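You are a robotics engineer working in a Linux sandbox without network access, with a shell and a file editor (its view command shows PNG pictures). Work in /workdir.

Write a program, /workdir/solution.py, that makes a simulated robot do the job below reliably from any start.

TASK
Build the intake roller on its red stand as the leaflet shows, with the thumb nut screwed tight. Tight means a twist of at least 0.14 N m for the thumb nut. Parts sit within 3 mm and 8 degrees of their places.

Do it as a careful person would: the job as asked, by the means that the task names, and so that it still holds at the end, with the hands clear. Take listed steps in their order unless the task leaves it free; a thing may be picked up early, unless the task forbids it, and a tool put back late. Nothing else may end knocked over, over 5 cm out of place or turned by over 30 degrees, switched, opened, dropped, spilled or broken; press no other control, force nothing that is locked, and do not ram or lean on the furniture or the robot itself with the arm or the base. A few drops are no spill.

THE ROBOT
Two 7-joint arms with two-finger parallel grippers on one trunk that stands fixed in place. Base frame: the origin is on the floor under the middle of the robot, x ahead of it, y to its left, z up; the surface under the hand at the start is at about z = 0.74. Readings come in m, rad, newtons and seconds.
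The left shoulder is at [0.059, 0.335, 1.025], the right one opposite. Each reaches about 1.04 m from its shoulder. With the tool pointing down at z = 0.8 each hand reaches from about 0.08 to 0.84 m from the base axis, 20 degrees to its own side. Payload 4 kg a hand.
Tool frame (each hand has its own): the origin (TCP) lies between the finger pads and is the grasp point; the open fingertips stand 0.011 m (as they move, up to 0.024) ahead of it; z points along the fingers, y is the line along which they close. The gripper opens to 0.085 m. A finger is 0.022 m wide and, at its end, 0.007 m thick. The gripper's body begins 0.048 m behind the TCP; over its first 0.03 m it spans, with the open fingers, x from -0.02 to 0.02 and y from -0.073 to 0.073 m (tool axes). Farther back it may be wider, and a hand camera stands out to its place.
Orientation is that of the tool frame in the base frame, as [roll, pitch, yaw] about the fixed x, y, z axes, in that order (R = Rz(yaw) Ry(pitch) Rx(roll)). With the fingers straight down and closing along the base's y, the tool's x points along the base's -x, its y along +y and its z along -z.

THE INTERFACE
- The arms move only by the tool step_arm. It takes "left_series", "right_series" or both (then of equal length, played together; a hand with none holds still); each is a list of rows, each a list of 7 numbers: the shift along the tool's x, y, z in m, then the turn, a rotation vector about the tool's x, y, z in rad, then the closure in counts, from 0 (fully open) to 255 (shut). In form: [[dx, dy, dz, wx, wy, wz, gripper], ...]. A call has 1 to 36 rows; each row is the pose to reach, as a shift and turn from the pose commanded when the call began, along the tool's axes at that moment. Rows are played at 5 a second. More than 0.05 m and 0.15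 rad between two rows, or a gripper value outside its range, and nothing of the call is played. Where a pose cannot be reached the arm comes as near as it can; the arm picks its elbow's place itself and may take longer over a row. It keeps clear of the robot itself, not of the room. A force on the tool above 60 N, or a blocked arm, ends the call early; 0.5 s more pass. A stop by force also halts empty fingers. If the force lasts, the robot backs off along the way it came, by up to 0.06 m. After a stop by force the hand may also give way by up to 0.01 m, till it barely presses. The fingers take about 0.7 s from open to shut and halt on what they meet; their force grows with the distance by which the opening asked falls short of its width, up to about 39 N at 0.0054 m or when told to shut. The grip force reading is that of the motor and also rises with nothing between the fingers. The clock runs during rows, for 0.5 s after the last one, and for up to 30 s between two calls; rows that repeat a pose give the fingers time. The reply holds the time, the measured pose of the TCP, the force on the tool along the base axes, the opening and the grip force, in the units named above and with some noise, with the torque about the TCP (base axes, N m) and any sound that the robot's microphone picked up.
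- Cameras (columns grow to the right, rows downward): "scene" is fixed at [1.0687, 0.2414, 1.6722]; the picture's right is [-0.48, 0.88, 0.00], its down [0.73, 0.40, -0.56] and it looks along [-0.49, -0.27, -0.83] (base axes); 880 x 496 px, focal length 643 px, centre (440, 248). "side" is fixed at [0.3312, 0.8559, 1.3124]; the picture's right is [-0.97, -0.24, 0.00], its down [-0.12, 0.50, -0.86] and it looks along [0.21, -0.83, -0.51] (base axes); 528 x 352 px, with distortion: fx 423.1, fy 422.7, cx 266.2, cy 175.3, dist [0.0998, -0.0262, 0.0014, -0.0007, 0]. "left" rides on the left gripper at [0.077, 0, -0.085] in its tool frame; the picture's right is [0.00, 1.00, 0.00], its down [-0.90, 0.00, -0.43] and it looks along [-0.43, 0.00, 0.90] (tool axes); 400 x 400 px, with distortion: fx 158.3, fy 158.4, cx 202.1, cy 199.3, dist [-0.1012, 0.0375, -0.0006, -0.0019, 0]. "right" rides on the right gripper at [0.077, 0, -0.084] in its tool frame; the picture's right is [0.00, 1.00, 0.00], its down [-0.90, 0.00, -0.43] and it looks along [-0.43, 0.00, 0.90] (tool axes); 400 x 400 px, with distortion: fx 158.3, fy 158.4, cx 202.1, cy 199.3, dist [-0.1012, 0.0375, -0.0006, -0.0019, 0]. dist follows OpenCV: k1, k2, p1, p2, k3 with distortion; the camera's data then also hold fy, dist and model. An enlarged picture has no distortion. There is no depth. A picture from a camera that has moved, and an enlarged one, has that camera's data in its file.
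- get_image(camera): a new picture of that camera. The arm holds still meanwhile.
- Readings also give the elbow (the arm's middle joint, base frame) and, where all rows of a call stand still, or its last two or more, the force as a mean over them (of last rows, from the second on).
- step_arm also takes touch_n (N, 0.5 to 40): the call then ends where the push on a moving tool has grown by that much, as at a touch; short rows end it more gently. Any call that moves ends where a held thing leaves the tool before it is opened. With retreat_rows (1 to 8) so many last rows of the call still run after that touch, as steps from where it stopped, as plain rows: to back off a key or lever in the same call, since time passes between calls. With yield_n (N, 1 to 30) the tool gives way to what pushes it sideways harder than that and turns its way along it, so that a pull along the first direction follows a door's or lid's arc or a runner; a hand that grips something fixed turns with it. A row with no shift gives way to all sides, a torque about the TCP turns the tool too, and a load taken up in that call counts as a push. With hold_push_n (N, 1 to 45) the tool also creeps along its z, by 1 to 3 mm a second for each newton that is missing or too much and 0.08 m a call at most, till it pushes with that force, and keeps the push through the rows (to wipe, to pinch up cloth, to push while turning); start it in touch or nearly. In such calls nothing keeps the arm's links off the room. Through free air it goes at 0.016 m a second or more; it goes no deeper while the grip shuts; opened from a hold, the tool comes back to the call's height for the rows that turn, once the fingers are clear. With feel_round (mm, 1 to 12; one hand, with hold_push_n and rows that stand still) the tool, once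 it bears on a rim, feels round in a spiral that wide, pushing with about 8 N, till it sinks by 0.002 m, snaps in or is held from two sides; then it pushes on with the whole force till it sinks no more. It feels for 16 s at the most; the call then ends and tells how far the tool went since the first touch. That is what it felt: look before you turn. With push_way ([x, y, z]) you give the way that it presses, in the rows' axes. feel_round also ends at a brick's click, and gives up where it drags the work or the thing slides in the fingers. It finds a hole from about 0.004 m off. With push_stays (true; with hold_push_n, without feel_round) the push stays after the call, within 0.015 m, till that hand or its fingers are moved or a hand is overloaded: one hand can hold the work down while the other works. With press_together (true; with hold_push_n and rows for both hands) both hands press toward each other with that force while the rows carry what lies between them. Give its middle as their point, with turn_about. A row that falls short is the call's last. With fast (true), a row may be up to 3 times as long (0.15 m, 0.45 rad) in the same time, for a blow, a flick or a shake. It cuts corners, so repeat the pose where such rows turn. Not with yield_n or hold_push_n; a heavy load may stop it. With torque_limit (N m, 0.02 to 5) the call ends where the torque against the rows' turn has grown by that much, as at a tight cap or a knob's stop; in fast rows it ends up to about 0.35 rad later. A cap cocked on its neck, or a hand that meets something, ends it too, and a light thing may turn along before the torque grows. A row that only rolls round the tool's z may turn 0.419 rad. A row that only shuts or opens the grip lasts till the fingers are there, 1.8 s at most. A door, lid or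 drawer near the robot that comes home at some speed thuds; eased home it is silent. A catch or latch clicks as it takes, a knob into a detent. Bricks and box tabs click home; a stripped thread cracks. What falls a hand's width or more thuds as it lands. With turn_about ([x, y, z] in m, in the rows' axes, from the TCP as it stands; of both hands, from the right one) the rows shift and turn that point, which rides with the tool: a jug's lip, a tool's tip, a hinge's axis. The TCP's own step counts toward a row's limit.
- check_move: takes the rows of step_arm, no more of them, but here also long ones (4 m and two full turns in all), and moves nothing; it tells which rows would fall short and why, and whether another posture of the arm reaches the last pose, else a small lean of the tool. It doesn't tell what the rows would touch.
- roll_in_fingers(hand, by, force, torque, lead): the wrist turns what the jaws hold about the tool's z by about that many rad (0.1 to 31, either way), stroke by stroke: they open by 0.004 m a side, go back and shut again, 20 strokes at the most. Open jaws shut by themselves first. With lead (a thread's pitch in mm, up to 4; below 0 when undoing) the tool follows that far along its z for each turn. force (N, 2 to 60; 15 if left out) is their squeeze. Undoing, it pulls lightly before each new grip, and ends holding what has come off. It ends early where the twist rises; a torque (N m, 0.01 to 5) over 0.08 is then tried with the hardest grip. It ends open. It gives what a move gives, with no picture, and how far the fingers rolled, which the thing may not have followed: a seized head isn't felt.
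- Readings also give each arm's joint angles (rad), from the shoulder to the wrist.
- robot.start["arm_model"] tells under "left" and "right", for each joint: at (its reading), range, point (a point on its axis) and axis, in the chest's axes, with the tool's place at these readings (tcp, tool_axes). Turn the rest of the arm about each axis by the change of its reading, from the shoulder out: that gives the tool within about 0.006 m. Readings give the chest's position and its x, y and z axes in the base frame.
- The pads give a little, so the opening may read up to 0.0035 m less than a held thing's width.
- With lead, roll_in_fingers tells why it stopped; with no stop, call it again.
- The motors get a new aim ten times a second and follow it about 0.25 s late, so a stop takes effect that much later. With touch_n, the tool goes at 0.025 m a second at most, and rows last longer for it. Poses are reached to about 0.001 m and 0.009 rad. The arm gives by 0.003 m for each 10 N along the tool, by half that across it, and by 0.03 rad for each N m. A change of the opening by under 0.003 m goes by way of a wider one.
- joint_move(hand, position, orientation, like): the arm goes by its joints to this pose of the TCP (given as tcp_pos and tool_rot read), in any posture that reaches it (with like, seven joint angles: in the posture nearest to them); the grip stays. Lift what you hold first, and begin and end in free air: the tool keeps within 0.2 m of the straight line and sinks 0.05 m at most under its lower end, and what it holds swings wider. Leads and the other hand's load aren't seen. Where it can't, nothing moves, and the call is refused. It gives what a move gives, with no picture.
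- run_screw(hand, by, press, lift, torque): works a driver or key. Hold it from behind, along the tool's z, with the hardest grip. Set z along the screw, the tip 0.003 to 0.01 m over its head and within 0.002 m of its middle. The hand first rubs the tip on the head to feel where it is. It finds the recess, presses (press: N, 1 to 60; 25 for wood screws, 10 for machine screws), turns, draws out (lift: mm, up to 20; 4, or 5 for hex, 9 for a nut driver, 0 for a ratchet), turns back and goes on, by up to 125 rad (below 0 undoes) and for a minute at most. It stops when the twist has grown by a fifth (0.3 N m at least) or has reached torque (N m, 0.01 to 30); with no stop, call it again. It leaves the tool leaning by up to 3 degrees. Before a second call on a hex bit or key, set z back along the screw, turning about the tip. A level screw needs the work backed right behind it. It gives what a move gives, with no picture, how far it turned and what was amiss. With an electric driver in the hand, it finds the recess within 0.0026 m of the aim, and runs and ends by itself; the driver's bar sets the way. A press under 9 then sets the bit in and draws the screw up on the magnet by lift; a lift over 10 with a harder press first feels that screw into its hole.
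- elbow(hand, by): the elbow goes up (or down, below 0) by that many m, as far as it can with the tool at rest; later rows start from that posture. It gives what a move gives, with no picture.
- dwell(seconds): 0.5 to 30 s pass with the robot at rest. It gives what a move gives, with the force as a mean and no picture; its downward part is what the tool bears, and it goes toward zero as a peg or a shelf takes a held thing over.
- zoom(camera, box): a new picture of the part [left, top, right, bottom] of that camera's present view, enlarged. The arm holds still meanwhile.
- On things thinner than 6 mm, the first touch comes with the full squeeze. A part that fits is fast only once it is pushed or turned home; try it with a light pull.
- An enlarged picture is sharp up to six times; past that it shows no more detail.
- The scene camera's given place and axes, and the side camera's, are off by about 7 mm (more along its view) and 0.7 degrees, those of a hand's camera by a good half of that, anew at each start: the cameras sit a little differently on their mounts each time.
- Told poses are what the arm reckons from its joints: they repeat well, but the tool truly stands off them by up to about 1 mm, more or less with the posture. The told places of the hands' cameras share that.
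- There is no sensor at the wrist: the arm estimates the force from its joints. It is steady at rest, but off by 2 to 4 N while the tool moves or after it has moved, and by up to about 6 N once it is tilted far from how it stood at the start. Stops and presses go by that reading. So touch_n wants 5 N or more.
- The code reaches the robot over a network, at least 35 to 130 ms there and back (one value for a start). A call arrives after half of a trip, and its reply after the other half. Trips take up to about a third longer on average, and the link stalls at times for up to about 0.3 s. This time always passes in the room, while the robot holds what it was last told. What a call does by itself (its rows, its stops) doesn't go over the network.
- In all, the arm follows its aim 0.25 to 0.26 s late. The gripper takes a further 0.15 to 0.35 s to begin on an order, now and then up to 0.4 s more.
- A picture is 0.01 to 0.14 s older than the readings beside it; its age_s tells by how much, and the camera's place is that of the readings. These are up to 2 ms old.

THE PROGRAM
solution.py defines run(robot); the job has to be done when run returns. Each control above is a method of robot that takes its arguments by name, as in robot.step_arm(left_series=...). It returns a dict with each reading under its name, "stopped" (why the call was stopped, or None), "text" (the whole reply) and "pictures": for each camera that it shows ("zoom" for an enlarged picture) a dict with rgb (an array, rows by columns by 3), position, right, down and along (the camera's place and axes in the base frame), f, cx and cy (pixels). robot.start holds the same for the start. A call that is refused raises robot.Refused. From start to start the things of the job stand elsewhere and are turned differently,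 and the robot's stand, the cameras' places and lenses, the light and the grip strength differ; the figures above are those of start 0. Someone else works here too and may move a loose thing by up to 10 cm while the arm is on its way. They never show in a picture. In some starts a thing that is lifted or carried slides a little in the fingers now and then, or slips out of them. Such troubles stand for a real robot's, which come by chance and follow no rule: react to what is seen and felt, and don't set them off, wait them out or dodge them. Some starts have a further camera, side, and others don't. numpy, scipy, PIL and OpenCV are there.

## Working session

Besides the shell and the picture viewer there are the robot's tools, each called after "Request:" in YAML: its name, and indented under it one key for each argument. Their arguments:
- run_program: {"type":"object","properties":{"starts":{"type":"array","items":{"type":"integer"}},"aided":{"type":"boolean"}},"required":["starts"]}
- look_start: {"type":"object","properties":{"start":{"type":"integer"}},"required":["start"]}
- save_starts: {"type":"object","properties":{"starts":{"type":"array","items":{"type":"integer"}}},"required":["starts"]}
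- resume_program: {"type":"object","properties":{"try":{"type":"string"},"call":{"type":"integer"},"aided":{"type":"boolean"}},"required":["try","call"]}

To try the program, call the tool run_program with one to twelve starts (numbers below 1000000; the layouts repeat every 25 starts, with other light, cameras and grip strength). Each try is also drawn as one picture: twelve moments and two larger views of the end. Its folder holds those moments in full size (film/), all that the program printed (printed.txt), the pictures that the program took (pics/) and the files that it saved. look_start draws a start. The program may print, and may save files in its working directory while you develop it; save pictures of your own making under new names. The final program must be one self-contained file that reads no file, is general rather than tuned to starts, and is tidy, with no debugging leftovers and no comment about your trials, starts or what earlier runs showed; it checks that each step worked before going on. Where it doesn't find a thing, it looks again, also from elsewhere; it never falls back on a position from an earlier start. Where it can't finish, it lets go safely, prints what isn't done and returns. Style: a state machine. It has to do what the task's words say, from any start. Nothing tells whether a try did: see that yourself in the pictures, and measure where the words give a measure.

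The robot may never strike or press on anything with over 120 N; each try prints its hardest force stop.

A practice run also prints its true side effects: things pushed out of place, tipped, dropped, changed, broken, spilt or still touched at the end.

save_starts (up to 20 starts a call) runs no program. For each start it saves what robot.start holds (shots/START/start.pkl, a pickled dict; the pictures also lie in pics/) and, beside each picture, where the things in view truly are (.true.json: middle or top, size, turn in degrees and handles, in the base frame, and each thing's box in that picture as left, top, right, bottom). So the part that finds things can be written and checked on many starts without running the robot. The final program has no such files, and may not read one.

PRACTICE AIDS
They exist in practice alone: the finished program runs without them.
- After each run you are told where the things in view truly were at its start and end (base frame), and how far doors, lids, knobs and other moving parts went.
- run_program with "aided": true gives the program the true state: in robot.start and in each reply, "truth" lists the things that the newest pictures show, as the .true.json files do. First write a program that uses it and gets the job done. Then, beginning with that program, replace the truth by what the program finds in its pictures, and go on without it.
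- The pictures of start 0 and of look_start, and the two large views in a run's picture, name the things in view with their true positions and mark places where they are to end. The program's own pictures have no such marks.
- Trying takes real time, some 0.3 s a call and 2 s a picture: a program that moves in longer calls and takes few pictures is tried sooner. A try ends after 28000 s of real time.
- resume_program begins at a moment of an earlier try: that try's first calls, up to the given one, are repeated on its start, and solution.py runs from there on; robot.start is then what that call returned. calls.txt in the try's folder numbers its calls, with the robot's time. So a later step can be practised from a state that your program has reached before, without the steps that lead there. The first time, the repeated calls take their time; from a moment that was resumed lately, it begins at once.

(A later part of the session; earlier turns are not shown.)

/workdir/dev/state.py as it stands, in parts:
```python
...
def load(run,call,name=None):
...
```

```bash
cd /workdir && sed -n '35,118p;263,290p;460,470p;515,578p' runs/021_start2021/log.txt | grep -v "^  #" | cut -c1-150
```

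```text
SURVEY shaft real 108 call 45 
  fit v15 orange wheel e 0.83 c 1.00 s 136 [664.6,209.2,757.1] lean 1.0
  fit v15 orange wheel e 0.82 c 1.00 s 134 [664.1,209.9,758.9] lean 0.0
  fit v16 shaft e 0.40 c 0.06 s 12 [652.3,211.1,751.2] lean 91.5
  fit v17 shaft e 0.38 c 0.00 s 14 [814.1,123.,751.8] lean 89.8
  fit v18 orange wheel e 0.33 c 0.00 s 6 [652.2,298.8,774.2] lean 42.9
  fit v18 long spacer e 0.72 c 0.00 s 32 [654.8,307.2,757.5] lean 1.0
  fit v19 orange wheel e 0.33 c 0.00 s 5 [729.9,167.8,768.9] lean 58.6
  fit v19 long spacer e 0.69 c 0.00 s 31 [723.8,173.8,759.9] lean 0.5
  fit v20 ball bearing e 0.49 c 0.00 s 32 [732.8,165.4,744.4] lean 15.3
  fit v20 short spacer e 0.84 c 1.00 s 52 [727.6,170.1,758.8] lean 0.8
  fit v20 short spacer e 0.83 c 1.00 s 51 [728.9,168.8,755.4] lean 0.0
  fit v21 ball bearing e 0.85 c 1.00 s 105 [658.6,306.6,739.] lean 2.3
  fit v21 ball bearing e 0.81 c 1.00 s 97 [657.7,306.9,744.4] lean 0.0
  fit v21 short spacer e 0.69 c 0.58 s 33 [657.1,304.8,755.6] lean 22.1
  fit v21 short spacer e 0.66 c 0.49 s 28 [655.2,307.8,746.4] lean 0.0
  fit v25 green wheel e 0.83 c 1.00 s 133 [559.6,150.5,754.6] lean 0.3
  fit v25 green wheel e 0.80 c 1.00 s 127 [559.9,149.4,758.9] lean 0.0
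  fit v26 ball bearing e 0.26 c 0.57 s -3 [613.2,-19.8,765.7] lean 60.5
  fit v27 ball bearing e 0.35 c 0.21 s 2 [565.8,-39.2,763.9] lean 90.1
  fit v28 ball bearing e 0.38 c 0.23 s 4 [565.8,-26.9,767.8] lean 74.2
  fit v29 ball bearing e 0.31 c 0.72 s 1 [546.2,-58.8,786.7] lean 82.4
  fit v30 ball bearing e 0.33 c 0.23 s 2 [629.4,-31.3,758.2] lean 90.7
  fit v31 ball bearing e 0.32 c 0.27 s 1 [664.5,-75.,778.7] lean 82.7
  fit v32 ball bearing e 0.30 c 0.82 s -0 [661.6,-80.4,781.3] lean 95.2
  fit v33 shaft e 0.78 c 0.78 s 70 [740.5,-80.3,762.5] lean 91.0
  fit v33 shaft e 0.77 c 0.70 s 66 [738.5,-80.2,767.2] lean 90.0
  fit v34 shaft e 0.35 c 0.20 s 8 [784.6,119.8,748.5] lean 84.5
  fit v35 shaft e 0.39 c 0.00 s 11 [543.8,-90.4,754.5] lean 89.7
  fit v36 orange wheel e 0.28 c 0.00 s -4 [696.5,104.6,770.] lean 40.2
  fit v36 long spacer e 0.80 c 1.00 s 49 [690.7,102.7,762.3] lean 0.9
  fit v36 long spacer e 0.79 c 1.00 s 48 [690.2,102.5,763.9] lean 0.0
  fit v37 long spacer e 0.73 c 0.00 s 32 [548.4,3.5,770.2] lean 12.9
  fit v38 green wheel e 0.42 c 0.00 s 13 [789.3,97.9,782.5] lean 70.0
  fit v38 long spacer e 0.48 c 0.39 s 9 [785.8,99.4,755.9] lean 83.0
  fit v39 ball bearing e 0.89 c 1.00 s 110 [547.,-0.5,744.4] lean 8.9
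  fit v39 ball bearing e 0.79 c 1.00 s 90 [548.1,1.1,753.4] lean 0.0
  fit v41 ball bearing e 0.39 c 0.23 s 4 [559.4,-33.,765.5] lean 76.0
  fit v42 ball bearing e 0.27 c 0.55 s -2 [544.7,-68.1,764.1] lean 73.8
  fit v44 ball bearing e 0.29 c 0.72 s -1 [625.1,-21.4,785.6] lean 61.1
  fit v45 ball bearing e 0.34 c 0.19 s 1 [631.1,-31.5,761.9] lean 90.1
  fit v46 ball bearing e 0.32 c 0.28 s 1 [665.,-72.6,775.7] lean 95.7
  fit v48 green wheel e 0.85 c 1.00 s 142 [701.8,-352.,757.4] lean 0.3
  fit v48 green wheel e 0.85 c 1.00 s 140 [701.3,-352.5,758.9] lean 0.0
  fit v49 orange wheel e 0.86 c 1.00 s 138 [514.2,-446.6,753.7] lean 12.4
  fit v49 orange wheel e 0.73 c 1.00 s 104 [513.7,-448.3,749.9] lean 0.0
  fit v50 toothed pulley e 0.87 c 1.00 s 85 [719.6,-429.7,761.8] lean 0.4
  fit v50 toothed pulley e 0.85 c 1.00 s 82 [720.9,-429.,757.9] lean 0.0
  fit v51 shaft e 0.31 c 0.60 s 2 [663.1,-414.1,753.3] lean 93.3
  fit v52 orange wheel e 0.33 c 0.00 s 5 [601.1,-456.9,756.7] lean 37.2
  fit v52 long spacer e 0.79 c 0.00 s 36 [601.2,-466.,752.2] lean 7.2
  fit v53 orange wheel e 0.41 c 0.57 s 14 [534.9,-438.1,767.] lean 75.7
  fit v53 long spacer e 0.43 c 0.21 s 11 [528.8,-442.2,760.5] lean 44.6
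  fit v54 ball bearing e 0.51 c 0.00 s 34 [603.6,-465.4,740.9] lean 31.8
  fit v54 short spacer e 0.84 c 1.00 s 49 [600.5,-464.7,756.3] lean 6.9
  fit v54 short spacer e 0.91 c 1.00 s 45 [601.5,-463.7,746.4] lean 0.0
  fit v55 ball bearing e 0.22 c 0.00 s -2 [586.7,-458.3,751.9] lean 87.4
  fit v55 short spacer e 0.25 c 0.13 s -1 [583.9,-463.2,753.1] lean 93.5
  fit v57 orange wheel e 0.42 c 0.62 s 14 [534.3,-438.6,764.8] lean 77.2
  fit v57 long spacer e 0.49 c 0.21 s 16 [528.2,-438.4,758.8] lean 6.7
  fit v58 ball bearing e 0.29 c 0.00 s -0 [556.1,-441.7,770.3] lean 56.5
  fit v58 short spacer e 0.25 c 0.14 s -1 [581.5,-458.9,750.4] lean 88.1
  fit v60 green wheel e 0.42 c 0.00 s 9 [742.3,-424.6,765.6] lean 93.3
  fit v60 long spacer e 0.36 c 0.16 s 5 [757.6,-424.3,755.9] lean 63.5
  fit v62 thumb nut e 0.82 c 1.00 s 36 [643.7,-285.7,759.8] lean 0.6
  fit v62 thumb nut e 0.82 c 1.00 s 36 [643.8,-285.8,758.9] lean 0.0
  fit v63 ball bearing e 0.40 c 0.18 s 5 [618.3,-134.,761.2] lean 90.2
  fit v64 ball bearing e 0.33 c 0.68 s 3 [566.6,-130.,786.9] lean 60.1
  fit v65 ball bearing e 0.35 c 0.73 s 4 [638.2,-131.3,761.8] lean 70.0
  fit v66 ball bearing e 0.36 c 0.68 s 2 [651.6,-108.8,764.8] lean 89.1
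  fit v67 ball bearing e 0.33 c 0.69 s 3 [558.2,-117.5,770.9] lean 63.8
  fit v68 ball bearing e 0.36 c 0.72 s 4 [543.9,-82.,764.9] lean 85.9
  fit v69 ball bearing e 0.34 c 0.73 s 3 [661.4,-79.1,785.1] lean 85.0
  fit v71 ball bearing e 0.35 c 0.66 s 4 [560.4,-119.9,764.7] lean 63.4
  fit v72 ball bearing e 0.35 c 0.74 s 4 [545.2,-85.6,764.7] lean 80.1
  fit v74 ball bearing e 0.31 c 0.55 s 1 [614.1,-142.9,784.5] lean 58.0
  fit v75 ball bearing e 0.38 c 0.35 s 3 [669.7,-83.4,761.] lean 101.5
  loose [('orang', '[664.,210.,759.]', 0), ('short', '[729.,169.,755.]', 0), ('short', '[655.,308.,746.]', 0), ('green', '[560.,149.,759.]', 0), ('sha
CHOOSE short spacer real 774 call 218 
APPROACH short spacer real 796 call 219 right cost 0.3 tilt 54 head 58>90 open 37
  fit v98 short spacer e 0.89 c 1.00 s 53 [601.2,-463.1,748.4] lean 0.2
  fit v98 short spacer e 0.85 c 1.00 s 50 [601.4,-462.8,746.4] lean 0.0
  fit v100 short spacer e 0.30 c 0.21 s 0 [591.8,-472.6,747.3] lean 74.6
  fit v101 short spacer e 0.91 c 1.00 s 46 [602.1,-462.1,746.8] lean 9.7
  fit v101 short spacer e 0.87 c 1.00 s 48 [601.4,-462.7,746.4] lean 0.0
CHOOSE short spacer real 813 call 226 
APPROACH short spacer real 826 call 227 left cost 0.3 tilt 54 head -74>-90 open 37
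  fit v102 ball bearing e 0.75 c 1.00 s 91 [658.2,307.3,745.4] lean 6.4
  fit v102 ball bearing e 0.73 c 1.00 s 82 [658.6,306.8,744.4] lean 0.0
  fit v104 ball bearing e 0.82 c 1.00 s 96 [659.2,305.3,738.3] lean 8.3
  fit v104 ball bearing e 0.67 c 1.00 s 70 [658.6,306.8,744.4] lean 0.0
  fit v105 ball bearing e 0.28 c 0.00 s -2 [672.3,326.2,758.4] lean 56.0
  fit v105 short spacer e 0.37 c 0.62 s 4 [661.4,319.9,746.] lean 56.4
CHOOSE short spacer real 844 call 234 
APPROACH short spacer real 851 call 235 left cost 0.4 tilt 54 head -45>-90 open 37
  fit v106 short spacer e 0.86 c 1.00 s 46 [730.3,168.8,755.7] lean 0.2
  fit v106 short spacer e 0.86 c 1.00 s 48 [730.4,168.7,755.4] lean 0.0
CHOOSE short spacer real 1190 call 372 
APPROACH short spacer real 1196 call 372 right cost 0.3 tilt 54 head 59>75 open 37
  fit v156 short spacer e 0.88 c 1.00 s 52 [601.1,-463.1,748.8] lean 0.2
  fit v156 short spacer e 0.84 c 1.00 s 47 [601.3,-462.8,746.4] lean 0.0
  fit v158 short spacer e 0.28 c 0.23 s -1 [590.5,-475.5,751.7] lean 91.4
  fit v159 short spacer e 0.90 c 1.00 s 45 [601.9,-462.3,747.1] lean 8.3
  fit v159 short spacer e 0.86 c 1.00 s 48 [601.3,-462.7,746.4] lean 0.0
CHOOSE short spacer real 1211 call 379 
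SURVEY short spacer real 1348 call 429 
  fit v194 long spacer e 0.74 c 0.00 s 33 [655.1,306.5,762.] lean 14.4
  fit v195 ball bearing e 0.84 c 1.00 s 104 [658.9,306.9,739.6] lean 3.3
  fit v195 ball bearing e 0.81 c 1.00 s 96 [658.1,307.3,744.4] lean 0.0
  fit v195 short spacer e 0.73 c 0.57 s 37 [655.1,305.8,756.5] lean 24.2
  fit v195 short spacer e 0.65 c 0.51 s 28 [655.6,308.,746.4] lean 0.0
  fit v199 green wheel e 0.82 c 1.00 s 133 [559.9,150.3,755.] lean 0.3
  fit v199 green wheel e 0.80 c 1.00 s 126 [560.1,149.3,758.9] lean 0.0
  fit v200 ball bearing e 0.35 c 0.22 s 2 [619.2,-26.8,759.] lean 91.1
  fit v201 ball bearing e 0.29 c 0.54 s -1 [561.9,-35.4,788.7] lean 55.2
  fit v202 ball bearing e 0.29 c 0.41 s -0 [667.4,-83.4,765.8] lean 94.3
  fit v203 ball bearing e 0.29 c 0.69 s -1 [551.1,-82.,763.1] lean 86.5
  fit v204 green wheel e 0.42 c 0.00 s 13 [790.2,98.,781.9] lean 70.3
  fit v204 long spacer e 0.47 c 0.43 s 9 [786.5,99.,755.7] lean 83.7
  fit v206 ball bearing e 0.30 c 0.56 s -0 [557.,-43.3,779.3] lean 57.0
  fit v207 ball bearing e 0.29 c 0.71 s -0 [554.2,-87.5,780.7] lean 88.2
  fit v209 ball bearing e 0.29 c 0.57 s -2 [630.5,-26.8,762.4] lean 55.5
  fit v210 ball bearing e 0.29 c 0.43 s -0 [663.7,-75.,784.4] lean 82.9
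  fit v212 long spacer e 0.79 c 0.00 s 37 [600.3,-466.4,752.] lean 7.8
  fit v213 short spacer e 0.93 c 1.00 s 48 [601.3,-463.9,750.6] lean 4.6
  fit v213 short spacer e 0.92 c 1.00 s 45 [601.1,-463.9,746.4] lean 0.0
  fit v217 thumb nut e 0.79 c 1.00 s 35 [642.8,-285.3,760.1] lean 3.3
  fit v217 thumb nut e 0.82 c 1.00 s 36 [643.5,-285.5,758.9] lean 0.0
  fit v218 ball bearing e 0.38 c 0.13 s 4 [616.,-135.1,764.8] lean 89.1
  fit v219 ball bearing e 0.31 c 0.55 s 1 [573.7,-134.5,783.1] lean 57.3
  fit v220 ball bearing e 0.37 c 0.17 s 3 [657.9,-115.9,762.6] lean 91.9
  fit v221 ball bearing e 0.37 c 0.70 s 5 [556.3,-119.2,786.3] lean 69.9
  fit v222 ball bearing e 0.32 c 0.73 s 1 [554.2,-56.7,785.4] lean 95.8
  fit v223 ball bearing e 0.34 c 0.68 s 2 [661.4,-80.7,785.] lean 94.2
  fit v225 ball bearing e 0.35 c 0.68 s 3 [545.2,-85.8,764.9] lean 79.2
  fit v226 ball bearing e 0.34 c 0.55 s 4 [557.,-114.,765.5] lean 56.1
  fit v228 ball bearing e 0.34 c 0.52 s 4 [617.1,-143.2,787.8] lean 61.4
  fit v229 ball bearing e 0.35 c 0.67 s 2 [648.8,-111.7,778.1] lean 91.7
  fit v230 ball bearing e 0.34 c 0.70 s 3 [661.5,-87.8,785.6] lean 92.0
  loose [('short', '[656.,306.,750.]', 24), ('green', '[560.,149.,759.]', 0), ('short', '[601.,-464.,746.]', 0), ('thumb', '[644.,-286.,759.]', 0)]
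CHOOSE short spacer real 1441 call 477 
APPROACH short spacer real 1445 call 477 right cost 0.3 tilt 54 head 62>75 open 37
  fit v231 short spacer e 0.89 c 1.00 s 52 [601.1,-463.4,748.6] lean 0.1
  fit v231 short spacer e 0.84 c 1.00 s 48 [601.3,-463.1,746.4] lean 0.0
  fit v233 short spacer e 0.30 c 0.24 s 0 [595.1,-475.8,749.2] lean 75.0
  fit v234 short spacer e 0.89 c 1.00 s 50 [601.1,-463.3,748.2] lean 0.3
  fit v234 short spacer e 0.87 c 1.00 s 49 [601.3,-463.,746.4] lean 0.0
CHOOSE short spacer real 1455 call 484 
APPROACH short spacer real 1461 call 485 left cost 0.9 tilt 35 head -71>-90 open 37
  fit v235 ball bearing e 0.77 c 1.00 s 90 [658.9,306.5,743.] lean 1.0
  fit v235 ball bearing e 0.73 c 1.00 s 85 [658.7,306.9,744.4] lean 0.0
  fit v237 ball bearing e 0.79 c 1.00 s 93 [659.3,305.7,739.6] lean 2.6
  fit v237 ball bearing e 0.67 c 1.00 s 74 [658.6,306.9,744.4] lean 0.0
  fit v238 ball bearing e 0.31 c 0.29 s 1 [653.2,323.,758.1] lean 66.1
  fit v238 short spacer e 0.29 c 0.86 s -0 [654.2,324.6,747.1] lean 73.1
CHOOSE short spacer real 1472 call 492 
```

```bash
cd /workdir && grep -n "OFFER" runs/021_start2018/log.txt | cut -c1-100; awk '/^OFFER/{c++} {print NR": "$0}' runs/021_start2018/log.txt > /tmp/w/l.txt; grep -n -B1 -A0 "^OFFER" runs/021_start2018/log.txt | head -0
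```

```text
133:OFFER shaft real 524 call 129 
170:OFFER ball bearing real 585 call 155 
209:OFFER toothed pulley real 643 call 181 
244:OFFER green wheel real 683 call 205 
279:OFFER short spacer real 742 call 229 
314:OFFER orange wheel real 800 call 253 
350:OFFER long spacer real 860 call 278 
359:OFFER long spacer real 868 call 284 
367:OFFER long spacer real 876 call 289 
405:OFFER orange wheel real 962 call 314 
442:OFFER short spacer real 1018 call 340 
478:OFFER green wheel real 1069 call 365 
487:OFFER green wheel real 1079 call 371 
495:OFFER green wheel real 1089 call 376 
503:OFFER green wheel real 1099 call 381 
511:OFFER green wheel real 1110 call 386 
548:OFFER ball bearing real 1172 call 411 
583:OFFER thumb nut real 1218 call 435 
```

```bash
cd /workdir && sed -n '465,610p' runs/021_start2006/log.txt | sed 's/ q \[[^]]*\]//' | cut -c1-230
```

```text
  fit v121 green wheel e 0.74 c 1.00 s 108 [604.3,-131.4,941.1] lean 0.2
  sight_on_shaft [-0.6,-1.3,-1.2] [-0.1,-0.1,-0.3] touch 0.0
CHOOSE ball bearing real 1108 call 356 
  #357 step_ l 13 t 621.5 [500.8,418.9,1000.2] F [-1.,0.,0.] w 63.2  
APPROACH ball bearing real 1116 call 357 right cost 1.7 tilt 15 head -20>75 open 45
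  #358 step_ r 1 t 624.6 [500.,-420.6,999.1] F [-1.,-0.,-0.] w 44.9  
  #359 step_ r 17 t 630.7 [688.4,-75.8,822.2] F [-0.,1.,-1.] w 44.9  
  fit v122 ball bearing e 0.69 c 1.00 s 78 [693.2,-76.,753.4] lean 0.3
  fit v122 ball bearing e 0.69 c 1.00 s 78 [693.2,-76.1,753.8] lean 0.0
GRIP ball bearing real 1132 call 362 right cost 1.7 tilt 15 head -20>75 open 45
  #363 step_ r 1 t 635.7 [689.9,-75.1,822.4] F [-2.,-1.,1.] w 44.9  
  #364 step_ r 10 t 638.3 [690.5,-74.9,777.5] F [-2.,0.,0.] w 44.9  
  #365 step_ r 1 t 639.6 [690.5,-74.9,777.3] F [-1.,-0.,1.] w 28.3  
  #366 step_ r 4 t 641.2 [690.,-74.7,823.] F [-1.,0.,-1.] w 28.3  
CARRY ball bearing real 1140 call 366 
  #368 step_ r 18 t 644.7 [678.4,-96.6,964.3] F [-1.,-0.,2.] w 0.0 stopped in row 8 (right hand): the held thing left the tool; the commanded pose is now the measured one ['heard: thud']
TROUBLE the ball bearing has left the fingers
RECOVER ball bearing real 1144 call 369 
  #370 step_ r 11 t 649.8 [500.8,-418.1,997.7] F [-1.,-1.,0.] w 0.0  
  #371 joint r 0 t 652.2 [500.4,-420.3,999.7] F [-2.,0.,-1.] w 0.0  
SURVEY ball bearing real 1148 call 371 
  #372 step_ l 2 t 654.0 [509.,390.,1030.] F [-1.,0.,-1.] w 63.2  
  #377 step_ l 7 t 657.8 [506.,119.3,1030.3] F [-1.,0.,-0.] w 63.2  
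  fit v128 ball bearing e 0.38 c 0.00 s 5 [589.3,-170.8,764.6] lean 69.6
  fit v129 ball bearing e 0.29 c 0.75 s -1 [635.7,-141.,781.4] lean 86.0
  fit v130 ball bearing e 0.80 c 1.00 s 110 [709.5,-47.7,751.9] lean 1.1
  fit v130 ball bearing e 0.79 c 1.00 s 106 [708.6,-47.2,753.8] lean 0.0
  fit v131 ball bearing e 0.39 c 0.20 s 4 [636.,-67.6,784.6] lean 76.3
  fit v132 ball bearing e 0.33 c 0.90 s 2 [556.6,-96.3,759.7] lean 59.6
  fit v133 ball bearing e 0.38 c 0.21 s 7 [572.9,-71.1,763.9] lean 40.3
  fit v135 ball bearing e 0.36 c 0.94 s 3 [572.7,-79.5,759.5] lean 59.8
  #389 step_ l 8 t 673.2 [500.8,419.2,1000.6] F [-2.,1.,-2.] w 63.2  
  #390 step_ r 6 t 675.1 [509.2,-652.2,1030.6] F [-1.,-0.,-0.] w 0.0  
  fit v140 thumb nut e 0.83 c 1.00 s 44 [743.8,-350.3,759.7] lean 0.3
  fit v140 thumb nut e 0.83 c 1.00 s 43 [744.1,-350.,759.3] lean 0.0
  #396 step_ r 7 t 680.4 [508.6,-380.9,1030.] F [-1.,0.,-2.] w 0.0  
  fit v142 ball bearing e 0.42 c 0.94 s 6 [592.9,-187.2,754.4] lean 58.8
  fit v143 ball bearing e 0.39 c 0.00 s 6 [588.8,-92.2,767.4] lean 69.0
  fit v144 ball bearing e 0.42 c 0.91 s 5 [565.3,-175.4,757.8] lean 63.7
  fit v145 ball bearing e 0.30 c 0.58 s 0 [637.8,-119.5,779.2] lean 79.5
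  fit v146 ball bearing e 0.30 c 0.85 s 0 [639.6,-178.,759.4] lean 59.5
  fit v147 ball bearing e 0.34 c 0.83 s 2 [656.,-164.7,761.2] lean 83.6
  fit v149 ball bearing e 0.40 c 0.96 s 5 [589.9,-185.7,753.5] lean 58.3
  #408 step_ r 2 t 693.6 [500.,-419.6,999.5] F [-1.,-0.,-0.] w 0.0  
  loose [('ball ', '[709.,-47.,754.]', 0), ('thumb', '[744.,-350.,759.]', 0)]
CHOOSE ball bearing real 1245 call 408 
APPROACH ball bearing real 1246 call 408 left cost 0.4 tilt 54 head -95>-75 open 45
  #409 step_ l 1 t 697.1 [500.2,420.6,999.6] F [-1.,1.,0.] w 43.9  
  #410 step_ l 14 t 701.0 [705.4,-39.,818.7] F [-1.,1.,-1.] w 43.9  
  fit v151 ball bearing e 0.81 c 1.00 s 96 [709.,-47.9,754.] lean 1.2
  fit v151 ball bearing e 0.81 c 1.00 s 97 [709.,-47.9,753.8] lean 0.0
  fit v153 ball bearing e 0.29 c 1.00 s -0 [658.2,-141.9,752.1] lean 80.3
  fit v154 ball bearing e 0.32 c 0.00 s 2 [566.9,-142.8,759.4] lean 46.2
  fit v155 ball bearing e 0.32 c 0.96 s 1 [599.8,-74.9,754.7] lean 58.7
GRIP ball bearing real 1272 call 416 left cost 0.5 tilt 54 head -94>-75 open 45
  #417 step_ l 1 t 709.2 [705.5,-39.8,820.1] F [-1.,1.,-2.] w 43.9  
  #418 step_ l 9 t 711.6 [705.,-39.7,774.1] F [-2.,0.,-2.] w 43.9  
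  #419 step_ l 3 t 712.9 [705.3,-40.3,819.4] F [-2.,2.,-1.] w 43.9  
TROUBLE the ball bearing was not gripped
RECOVER ball bearing real 1276 call 419 
  #421 step_ l 14 t 718.2 [501.2,419.9,999.9] F [-1.,2.,-0.] w 43.9  
SURVEY ball bearing real 1280 call 421 
  #422 step_ l 5 t 719.9 [421.2,359.3,1023.] F [0.,1.,1.] w 43.9  
  #427 step_ l 7 t 724.5 [418.9,90.7,1023.3] F [-0.,1.,0.] w 43.9  
  fit v160 ball bearing e 0.34 c 0.00 s 4 [643.1,-139.2,768.5] lean 66.7
  fit v161 ball bearing e 0.39 c 0.37 s 4 [605.6,-171.9,764.7] lean 80.3
  fit v162 ball bearing e 0.33 c 0.99 s 2 [544.3,-120.4,767.] lean 61.7
  fit v163 ball bearing e 0.39 c 0.85 s 6 [568.,-90.7,751.1] lean 52.4
  fit v164 ball bearing e 0.81 c 1.00 s 114 [708.8,-47.,752.7] lean 0.6
  fit v164 ball bearing e 0.79 c 1.00 s 110 [708.1,-46.7,753.8] lean 0.0
  fit v165 ball bearing e 0.41 c 0.16 s 6 [625.2,-68.6,761.6] lean 73.3
  fit v168 ball bearing e 0.40 c 0.16 s 6 [625.5,-68.1,764.5] lean 74.4
  #439 step_ l 9 t 740.4 [501.,419.4,1000.] F [-1.,0.,-0.] w 43.9  
  #440 step_ r 6 t 742.5 [420.8,-621.4,1023.6] F [-2.,-0.,-2.] w 0.0  
  #445 step_ r 7 t 746.4 [421.,-350.6,1023.2] F [-1.,-1.,0.] w 0.0  
  fit v173 thumb nut e 0.82 c 1.00 s 44 [742.4,-347.4,761.3] lean 0.4
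  fit v173 thumb nut e 0.81 c 1.00 s 43 [743.9,-347.5,759.3] lean 0.0
  fit v174 ball bearing e 0.41 c 0.17 s 8 [541.6,-152.7,766.8] lean 54.5
  fit v175 ball bearing e 0.42 c 0.86 s 7 [574.1,-170.4,745.4] lean 54.8
  fit v176 ball bearing e 0.35 c 0.00 s 5 [645.3,-119.7,766.6] lean 66.8
  fit v177 ball bearing e 0.34 c 0.00 s 3 [598.6,-91.3,782.4] lean 75.2
  fit v178 ball bearing e 0.34 c 0.85 s 3 [546.9,-140.7,760.3] lean 60.9
  fit v179 ball bearing e 0.35 c 0.78 s 2 [608.9,-188.5,757.3] lean 63.3
  #457 step_ r 5 t 760.1 [500.2,-419.7,999.6] F [-2.,-1.,-1.] w 0.0  
  loose [('ball ', '[708.,-47.,754.]', 0), ('thumb', '[744.,-347.,759.]', 0)]
CHOOSE ball bearing real 1358 call 457 
APPROACH ball bearing real 1360 call 457 left cost 0.5 tilt 54 head -64>-105 open 45
  #458 step_ l 1 t 763.4 [500.1,421.1,1000.1] F [-2.,1.,-0.] w 43.9  
  #459 step_ l 14 t 767.7 [699.9,-38.4,820.4] F [0.,1.,-1.] w 43.9  
  fit v182 ball bearing e 0.78 c 1.00 s 97 [708.9,-47.5,755.2] lean 4.4
  fit v182 ball bearing e 0.80 c 1.00 s 95 [709.2,-48.1,753.8] lean 0.0
  fit v184 ball bearing e 0.28 c 0.18 s -1 [659.9,-126.4,757.2] lean 89.1
GRIP ball bearing real 1373 call 463 left cost 0.5 tilt 54 head -65>-105 open 45
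  #464 step_ l 1 t 773.8 [701.,-40.5,819.3] F [0.,2.,-0.] w 43.9  
  #465 step_ l 10 t 776.4 [700.1,-41.3,774.2] F [0.,1.,-0.] w 43.9  
  #466 step_ l 4 t 777.8 [700.1,-40.6,819.4] F [-0.,2.,-2.] w 43.9  
TROUBLE the ball bearing was not gripped
RECOVER ball bearing real 1379 call 466 
  #468 step_ l 14 t 783.2 [501.2,419.7,1000.3] F [-2.,0.,-1.] w 43.9  
SURVEY ball bearing real 1383 call 468 
  #469 step_ l 5 t 785.7 [578.,329.8,1055.6] F [-2.,1.,-1.] w 43.9  
  #474 step_ l 7 t 789.7 [574.6,58.9,1056.4] F [0.,0.,-1.] w 43.9  
  fit v189 ball bearing e 0.81 c 1.00 s 109 [710.1,-47.6,751.1] lean 2.9
  fit v189 ball bearing e 0.79 c 1.00 s 105 [709.3,-47.5,753.8] lean 0.0
  fit v190 ball bearing e 0.35 c 0.18 s 2 [576.3,-82.4,762.9] lean 88.9
  fit v191 ball bearing e 0.33 c 0.65 s 2 [634.3,-73.5,783.] lean 74.9
  fit v192 ball bearing e 0.28 c 0.61 s -1 [668.7,-138.5,759.3] lean 100.6
  fit v193 ball bearing e 0.30 c 0.43 s 0 [545.4,-140.8,781.8] lean 82.5
  fit v195 ball bearing e 0.31 c 0.78 s 1 [546.5,-134.7,784.6] lean 88.6
  fit v197 ball bearing e 0.30 c 0.54 s 0 [634.9,-75.2,787.3] lean 64.0
  fit v198 ball bearing e 0.30 c 0.62 s 0 [662.9,-120.5,784.8] lean 84.4
  #487 step_ l 10 t 805.1 [501.1,419.7,1000.2] F [-2.,1.,0.] w 43.9  
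  #488 joint l 0 t 807.2 [499.8,420.,1000.7] F [-2.,2.,0.] w 43.9  
  #489 step_ r 5 t 808.9 [564.2,-587.3,1056.4] F [-0.,0.,-1.] w 0.0  
  #494 step_ r 7 t 813.3 [579.5,-321.2,1056.9] F [-2.,-2.,0.] w 0.0  
  fit v203 thumb nut e 0.83 c 1.00 s 39 [744.3,-347.6,760.2] lean 1.0
  fit v203 thumb nut e 0.83 c 1.00 s 39 [744.6,-347.6,759.3] lean 0.0
  fit v204 ball bearing e 0.29 c 0.65 s -1 [572.5,-180.3,763.2] lean 57.6
  fit v205 ball bearing e 0.33 c 0.69 s 1 [651.9,-158.9,759.5] lean 91.1
  fit v206 ball bearing e 0.32 c 0.77 s 1 [665.8,-122.5,765.9] lean 96.2
  fit v207 ball bearing e 0.31 c 0.86 s 1 [550.6,-110.,779.] lean 93.3
  fit v208 ball bearing e 0.31 c 0.59 s 1 [553.2,-159.3,766.4] lean 61.3
  fit v210 ball bearing e 0.30 c 0.60 s 0 [552.3,-158.4,767.2] lean 63.0
  fit v211 ball bearing e 0.31 c 0.87 s 1 [553.2,-107.2,784.2] lean 96.6
  fit v213 ball bearing e 0.32 c 0.74 s 2 [632.7,-185.9,781.7] lean 66.6
  fit v214 ball bearing e 0.33 c 0.75 s 2 [667.1,-120.9,760.7] lean 96.7
  fit v215 ball bearing e 0.32 c 0.71 s 1 [646.5,-166.,778.2] lean 92.1
  #510 step_ r 5 t 827.5 [500.,-421.1,999.9] F [-1.,1.,-1.] w 0.0  
  loose [('ball ', '[709.,-47.,754.]', 0), ('thumb', '[745.,-348.,759.]', 0)]
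CHOOSE ball bearing real 1457 call 510 
APPROACH ball bearing real 1459 call 510 right cost 0.9 tilt 35 head 101>60 open 45
  #511 step_ r 1 t 830.8 [499.8,-419.8,999.4] F [-2.,-1.,0.] w 44.9  
  #512 step_ r 13 t 834.2 [711.,-54.,821.4] F [-2.,-2.,-0.] w 44.9  
  fit v216 ball bearing e 0.73 c 1.00 s 81 [709.6,-45.2,754.8] lean 10.4
  fit v216 ball bearing e 0.72 c 1.00 s 78 [709.1,-45.9,753.8] lean 0.0
GRIP ball bearing real 1467 call 515 right cost 0.9 tilt 35 head 101>60 open 45
  #516 step_ r 1 t 837.8 [710.,-53.3,822.3] F [-0.,-1.,-1.] w 44.9  
  #517 step_ r 10 t 840.4 [710.2,-52.8,777.2] F [-2.,-0.,-0.] w 44.9  
  #518 step_ r 1 t 841.6 [710.8,-53.1,776.9] F [-1.,-1.,-1.] w 28.3  
  #519 step_ r 4 t 843.0 [710.6,-52.5,822.4] F [-2.,-0.,-2.] w 28.3  
CARRY ball bearing real 1473 call 519 
  #521 step_ r 13 t 847.9 [581.5,-171.4,1010.9] F [-2.,-1.,-2.] w 28.3  
ALIGN ball bearing real 1477 call 521 
  fit v218 ball bearing e 0.86 c 1.00 s 102 [585.3,-164.6,984.9] lean 0.3
  fit v218 ball bearing e 0.72 c 1.00 s 76 [585.4,-164.5,987.5] lean 0.1
  sight_load [0.1,0.4,-2.6] [-0.3,0.2,-0.3]
```

```bash
cd /workdir && cat > /tmp/w/g1.py <<'E'
import sys; sys.path.insert(0,'/workdir/dev')
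from state import *
import re
run=sys.argv[1]
calls={}
for l in open(f'/workdir/runs/{run}/log.txt'):
    m=re.match(r'  #(\d+) (\S+) (\w) \d+ t \S+ (\[.*?\])',l)
    if m: calls[int(m[1])]=(m[3],np.array(eval(m[4])),m[2],l)
with open(f'/workdir/runs/{run}/states.pkl','rb') as f:
    while True:
        try: n,nm,data=pickle.load(f)
        except EOFError: break
        class U(pickle.Unpickler):
            def persistent_load(s,k): return None if k=='robot' else {} if k=='readings' else getattr(M,k)
        job=U(io.BytesIO(data)).load()
        out=[]
        for a in job.arms:
            c=[k for k in calls if k<=n and calls[k][0]==a.side[0]]
            if c: out.append((calls[max(c)][1]-a.goal[:3,3]*1000).round(1))
        if len(out)==2 and (len(sys.argv)>2 or max(np.linalg.norm(o) for o in out)>2.5) and nm not in('release','lower'): print(n,nm,*out)
E
python /tmp/w/g1.py 021_start2006; grep -E "^  #[0-9]+ \S+ l " runs/021_start2006/log.txt | grep -E "joint|stopped|\['" | sed 's/ q \[[^]]*\]//' | cut -c1-250
```

```text
281 choose [-3.  -0.   0.8] [ 0.1 -0.5 -1.1]
306 choose [-2.5  0.6  0.1] [ 0.1 -0.5 -1.1]
356 choose [-2.5 -0.2  0.6] [-0.3 -0.8 -0.8]
416 grip [-4.1 -1.7 -0.6] [ 0.   0.4 -0.5]
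419 recover [-4.4 -2.3  0.1] [ 0.   0.4 -0.5]
463 grip [-3.7 -0.6  1.1] [ 0.2  0.3 -0.4]
466 recover [-4.8 -1.5  0.1] [ 0.2  0.3 -0.4]
  #1 joint l 0 t 4.3 [500.2,420.4,1000.3] F [1.,0.,-2.] w 85.2  
  #488 joint l 0 t 807.2 [499.8,420.,1000.7] F [-2.,2.,0.] w 43.9  
```

```bash
cd /workdir && sed -n '335,390p;465,535p' runs/021_start2018/log.txt | sed 's/ q \[[^]]*\]//' | cut -c1-200
```

```text
  fit v103 long spacer e 0.77 c 0.97 s 42 [638.4,274.8,755.2] lean 0.0
  fit v105 short spacer e 0.36 c 0.88 s 2 [651.1,295.7,753.1] lean 81.2
GRIP long spacer real 841 call 269 left cost 0.3 tilt 54 head -75>-90 open 37
  #270 step_ l 1 t 449.2 [633.6,284.9,813.5] F [1.,2.,-1.] w 36.0  
  #271 step_ l 10 t 451.7 [633.6,284.1,767.2] F [2.,2.,-0.] w 36.0  
  #272 step_ l 1 t 452.9 [633.9,284.9,768.3] F [1.,1.,-0.] w 20.9  
  #273 step_ l 4 t 454.2 [633.4,285.2,813.4] F [0.,2.,-2.] w 20.9  
CARRY long spacer real 846 call 273 
  #275 step_ l 11 t 458.1 [603.6,-78.2,1013.3] F [0.,3.,-0.] w 20.9  
ALIGN long spacer real 851 call 275 
  fit v106 long spacer e 0.77 c 0.35 s 37 [603.2,-88.5,1000.] lean 0.4
  fit v106 long spacer e 0.75 c 0.36 s 35 [603.2,-88.4,1000.5] lean 0.3
  sight_load [-0.2,0.1,-0.] [-0.,-0.,0.]
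  fit v107 shaft's tip e 0.74 c 0.00 s 7 [604.2,-130.4,963.2] lean 0.0
  sight_shaft [-0.8,-0.1,0.] [0.,-0.2,0.]
OFFER long spacer real 860 call 278 
  rise 116.4 mouth 94.0 track [-1.7,0.6,2.3]
  #279 step_ l 3 t 461.6 [603.1,-119.,1012.6] F [1.,3.,0.] w 20.9  
  #280 step_ l 5 t 463.2 [602.5,-119.6,994.6] F [0.,2.,-0.] w 20.9  
  #281 step_ l 8 t 465.3 [604.6,-120.1,985.9] F [0.,2.,-0.] w 20.9  
  #282 step_ l 1 t 466.1 [604.7,-120.2,990.6] F [2.,2.,-1.] w 20.9  
  fit v108 long spacer e 0.81 c 0.48 s 42 [604.4,-130.8,977.2] lean 0.4
  fit v108 long spacer e 0.80 c 0.47 s 40 [604.3,-130.6,977.9] lean 0.4
  sight_load [0.,-0.,-0.] [-0.,-0.,0.]
OFFER long spacer real 868 call 284 
  rise 93.8 mouth 94.0 track [-1.5,0.4,1.7]
  #285 step_ l 3 t 468.9 [602.7,-119.4,994.5] F [1.,1.,-1.] w 20.9  
  #286 step_ l 9 t 471.2 [604.6,-120.3,985.7] F [1.,2.,1.] w 20.9  
  #287 step_ l 1 t 471.9 [604.3,-120.3,990.1] F [1.,1.,-1.] w 20.9  
  fit v109 long spacer e 0.82 c 0.46 s 42 [604.1,-130.9,977.1] lean 0.5
  fit v109 long spacer e 0.80 c 0.48 s 40 [604.1,-130.7,977.7] lean 0.3
  sight_load [-0.,-0.,-0.] [-0.,-0.,0.]
OFFER long spacer real 876 call 289 
  rise 93.6 mouth 94.0 track [-1.6,0.5,1.5]
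  #290 step_ l 3 t 474.9 [603.3,-119.6,994.7] F [2.,1.,-1.] w 20.9  
  #291 step_ l 8 t 477.0 [605.1,-120.3,985.2] F [1.,2.,0.] w 20.9  
LOWER long spacer real 880 call 291 
  rise 88.8 mouth 94.0 track [-2.,0.3,1.7]
  #292 step_ l 19 t 481.3 [603.3,-120.1,897.5] F [0.,1.,4.] w 20.9  
RELEASE long spacer real 887 call 292 
  rise 1.1 mouth 94.0 track [-1.4,-0.2,6.]
  #293 step_ l 1 t 482.1 [602.7,-119.8,899.3] F [1.,1.,-1.] w 20.9  
  #294 step_ l 1 t 483.4 [602.7,-119.6,899.4] F [1.,2.,-1.] w 32.8  
  #295 step_ l 4 t 484.9 [600.5,-71.1,935.1] F [1.,2.,-1.] w 32.8  
  fit v110 long spacer e 0.61 c 0.71 s 30 [604.3,-129.7,884.8] lean 0.2
  sight_on_shaft [-0.7,0.6,0.6] [0.,-0.2,0.] touch 1.1
CHOOSE orange wheel real 894 call 297 
  #298 step_ l 13 t 489.9 [497.8,421.,1000.1] F [1.,-1.,-1.] w 32.8  
APPROACH orange wheel real 921 call 298 right cost 0.4 tilt 54 head 40>90 open 67
  #299 step_ r 1 t 498.5 [499.8,-420.,999.9] F [2.,1.,0.] w 66.8  
  #300 step_ r 7 t 500.6 [658.4,-515.1,812.7] F [1.,1.,0.] w 66.8  
  fit v111 orange wheel e 0.84 c 1.00 s 120 [661.4,-501.3,754.3] lean 11.7
  fit v111 orange wheel e 0.48 c 1.00 s 45 [661.6,-502.2,750.2] lean 0.0
  fit v113 green wheel e 0.44 c 0.00 s 8 [799.7,-364.4,780.6] lean 72.0
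  fit v113 long spacer e 0.43 c 0.37 s 11 [797.9,-361.5,762.] lean 92.8
  fit v114 ball bearing e 0.38 c 0.18 s 6 [677.5,-507.6,760.7] lean 77.1
GRIP green wheel real 1052 call 356 left cost 0.6 tilt 54 head -2>-90 open 67
  #357 step_ l 1 t 584.5 [784.5,141.2,819.] F [2.,2.,-1.] w 66.4  
  #358 step_ l 9 t 586.8 [783.9,140.8,773.4] F [0.,0.,-0.] w 66.4  
  #359 step_ l 1 t 588.5 [784.3,140.7,773.7] F [1.,0.,-1.] w 50.0  
  #360 step_ l 4 t 589.8 [784.5,141.1,818.8] F [0.,1.,-2.] w 50.0  
CARRY green wheel real 1058 call 360 
  #362 step_ l 13 t 594.1 [603.4,-65.9,1010.4] F [1.,1.,-2.] w 50.0  
ALIGN green wheel real 1062 call 362 
  fit v128 green wheel e 0.75 c 1.00 s 102 [603.4,-76.4,994.] lean 0.4
  fit v128 green wheel e 0.71 c 1.00 s 94 [603.4,-76.1,995.1] lean 0.1
  sight_load [-0.2,-2.5,-0.] [-0.,-0.,-0.4]
  fit v129 shaft's tip e 0.71 c 0.00 s 7 [604.6,-129.9,963.2] lean 0.0
  sight_shaft [-0.4,0.3,0.] [-0.1,-0.1,0.]
OFFER green wheel real 1069 call 365 
  rise 53.0 mouth 31.0 track [-1.6,1.1,2.]
  #366 step_ l 3 t 597.5 [603.4,-119.5,1010.7] F [0.,2.,-1.] w 50.0  
  #367 step_ l 5 t 599.0 [602.2,-119.2,992.2] F [2.,1.,-2.] w 50.0  
  #368 step_ l 8 t 601.2 [605.5,-120.4,983.9] F [1.,1.,-1.] w 50.0  
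  #369 step_ l 1 t 601.9 [605.2,-120.3,989.] F [1.,-0.,-2.] w 50.0  
  fit v130 green wheel e 0.76 c 1.00 s 104 [604.8,-130.8,972.2] lean 0.8
  fit v130 green wheel e 0.72 c 1.00 s 94 [604.8,-130.4,973.4] lean 0.3
  sight_load [0.,0.,-0.] [0.,-0.,0.]
OFFER green wheel real 1079 call 371 
  rise 31.2 mouth 31.0 track [-2.3,0.1,2.2]
  #372 step_ l 3 t 605.0 [603.1,-119.5,992.] F [1.,2.,-0.] w 50.0  
  #373 step_ l 8 t 607.2 [604.1,-120.1,983.4] F [2.,2.,-0.] w 50.0  
  #374 step_ l 1 t 608.0 [604.6,-120.1,988.5] F [1.,2.,-1.] w 50.0  
  fit v131 green wheel e 0.75 c 1.00 s 102 [604.3,-130.6,971.8] lean 0.8
  fit v131 green wheel e 0.72 c 1.00 s 94 [604.3,-130.2,973.] lean 0.3
  sight_load [-0.,-0.,-0.] [0.,0.,-0.]
OFFER green wheel real 1089 call 376 
  rise 30.8 mouth 31.0 track [-1.9,0.1,1.8]
  #377 step_ l 3 t 611.1 [604.,-119.2,992.4] F [1.,1.,-1.] w 50.0  
  #378 step_ l 8 t 613.2 [605.2,-121.,983.7] F [2.,1.,-0.] w 50.0  
  #379 step_ l 1 t 614.0 [605.3,-120.9,988.2] F [1.,1.,-1.] w 50.0  
  fit v132 green wheel e 0.76 c 1.00 s 103 [605.6,-131.4,971.6] lean 0.8
  fit v132 green wheel e 0.72 c 1.00 s 95 [605.6,-131.,972.7] lean 0.3
  sight_load [0.,-0.,-0.] [0.,-0.,-0.]
OFFER green wheel real 1099 call 381 
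  rise 30.5 mouth 31.0 track [-2.,-0.4,1.5]
  #382 step_ l 3 t 617.1 [602.3,-119.6,992.1] F [2.,2.,-1.] w 50.0  
  #383 step_ l 8 t 619.3 [603.4,-120.1,983.6] F [0.,2.,0.] w 50.0  
  #384 step_ l 1 t 620.0 [603.3,-120.,988.7] F [1.,2.,-1.] w 50.0  
  fit v133 green wheel e 0.75 c 1.00 s 101 [602.6,-130.5,971.8] lean 0.8
  fit v133 green wheel e 0.72 c 1.00 s 95 [602.7,-130.1,973.] lean 0.4
  sight_load [-0.,0.,-0.] [0.,-0.,-0.]
OFFER green wheel real 1110 call 386 
  rise 30.8 mouth 31.0 track [-2.1,0.1,1.8]
  #387 step_ l 3 t 623.0 [603.7,-118.7,992.6] F [1.,1.,-1.] w 50.0  
  #388 step_ l 8 t 625.1 [606.4,-118.5,983.2] F [1.,1.,-1.] w 50.0  
LOWER green wheel real 1115 call 388 
  rise 25.8 mouth 31.0 track [-1.7,0.2,1.8]
  #389 step_ l 6 t 627.0 [602.8,-120.4,956.9] F [3.,1.,4.] w 50.0  
RELEASE green wheel real 1121 call 389 
  rise -0.5 mouth 31.0 track [-2.4,-0.2,4.4]
  #390 step_ l 1 t 627.8 [602.7,-120.4,958.4] F [2.,1.,-1.] w 50.0  
  #391 step_ l 1 t 628.9 [602.8,-120.4,958.6] F [1.,2.,0.] w 62.9  
  #392 step_ l 4 t 630.2 [602.8,-71.1,994.9] F [-0.,1.,0.] w 62.9  
  fit v134 green wheel e 0.72 c 1.00 s 105 [604.4,-130.6,940.5] lean 0.2
  sight_on_shaft [-0.7,-0.3,-1.6] [-0.2,-0.1,0.4] touch 0.0
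CHOOSE ball bearing real 1132 call 394 
  #395 step_ l 13 t 635.4 [497.7,420.8,1000.2] F [0.,0.,-0.] w 62.9  
  #396 joint l 0 t 637.1 [500.3,419.6,999.6] F [-0.,1.,-0.] w 62.9  
APPROACH ball bearing real 1138 call 396 left cost 0.4 tilt 54 head -126>-90 open 45
  #397 step_ l 1 t 639.0 [500.1,419.7,999.4] F [-0.,1.,-0.] w 44.8  
  #398 step_ l 14 t 643.1 [464.6,-101.8,810.7] F [-0.,0.,-1.] w 44.8  
  fit v135 ball bearing e 0.78 c 1.00 s 97 [456.7,-110.9,746.] lean 5.4
  fit v135 ball bearing e 0.79 c 1.00 s 92 [456.4,-111.5,744.7] lean 0.0
  fit v137 ball bearing e 0.40 c 0.00 s 3 [486.1,-79.5,736.2] lean 93.0
  fit v137 short spacer e 0.33 c 0.02 s 1 [471.1,-100.2,766.1] lean 76.0
GRIP ball bearing real 1155 call 402 left cost 0.4 tilt 54 head -125>-90 open 45
```

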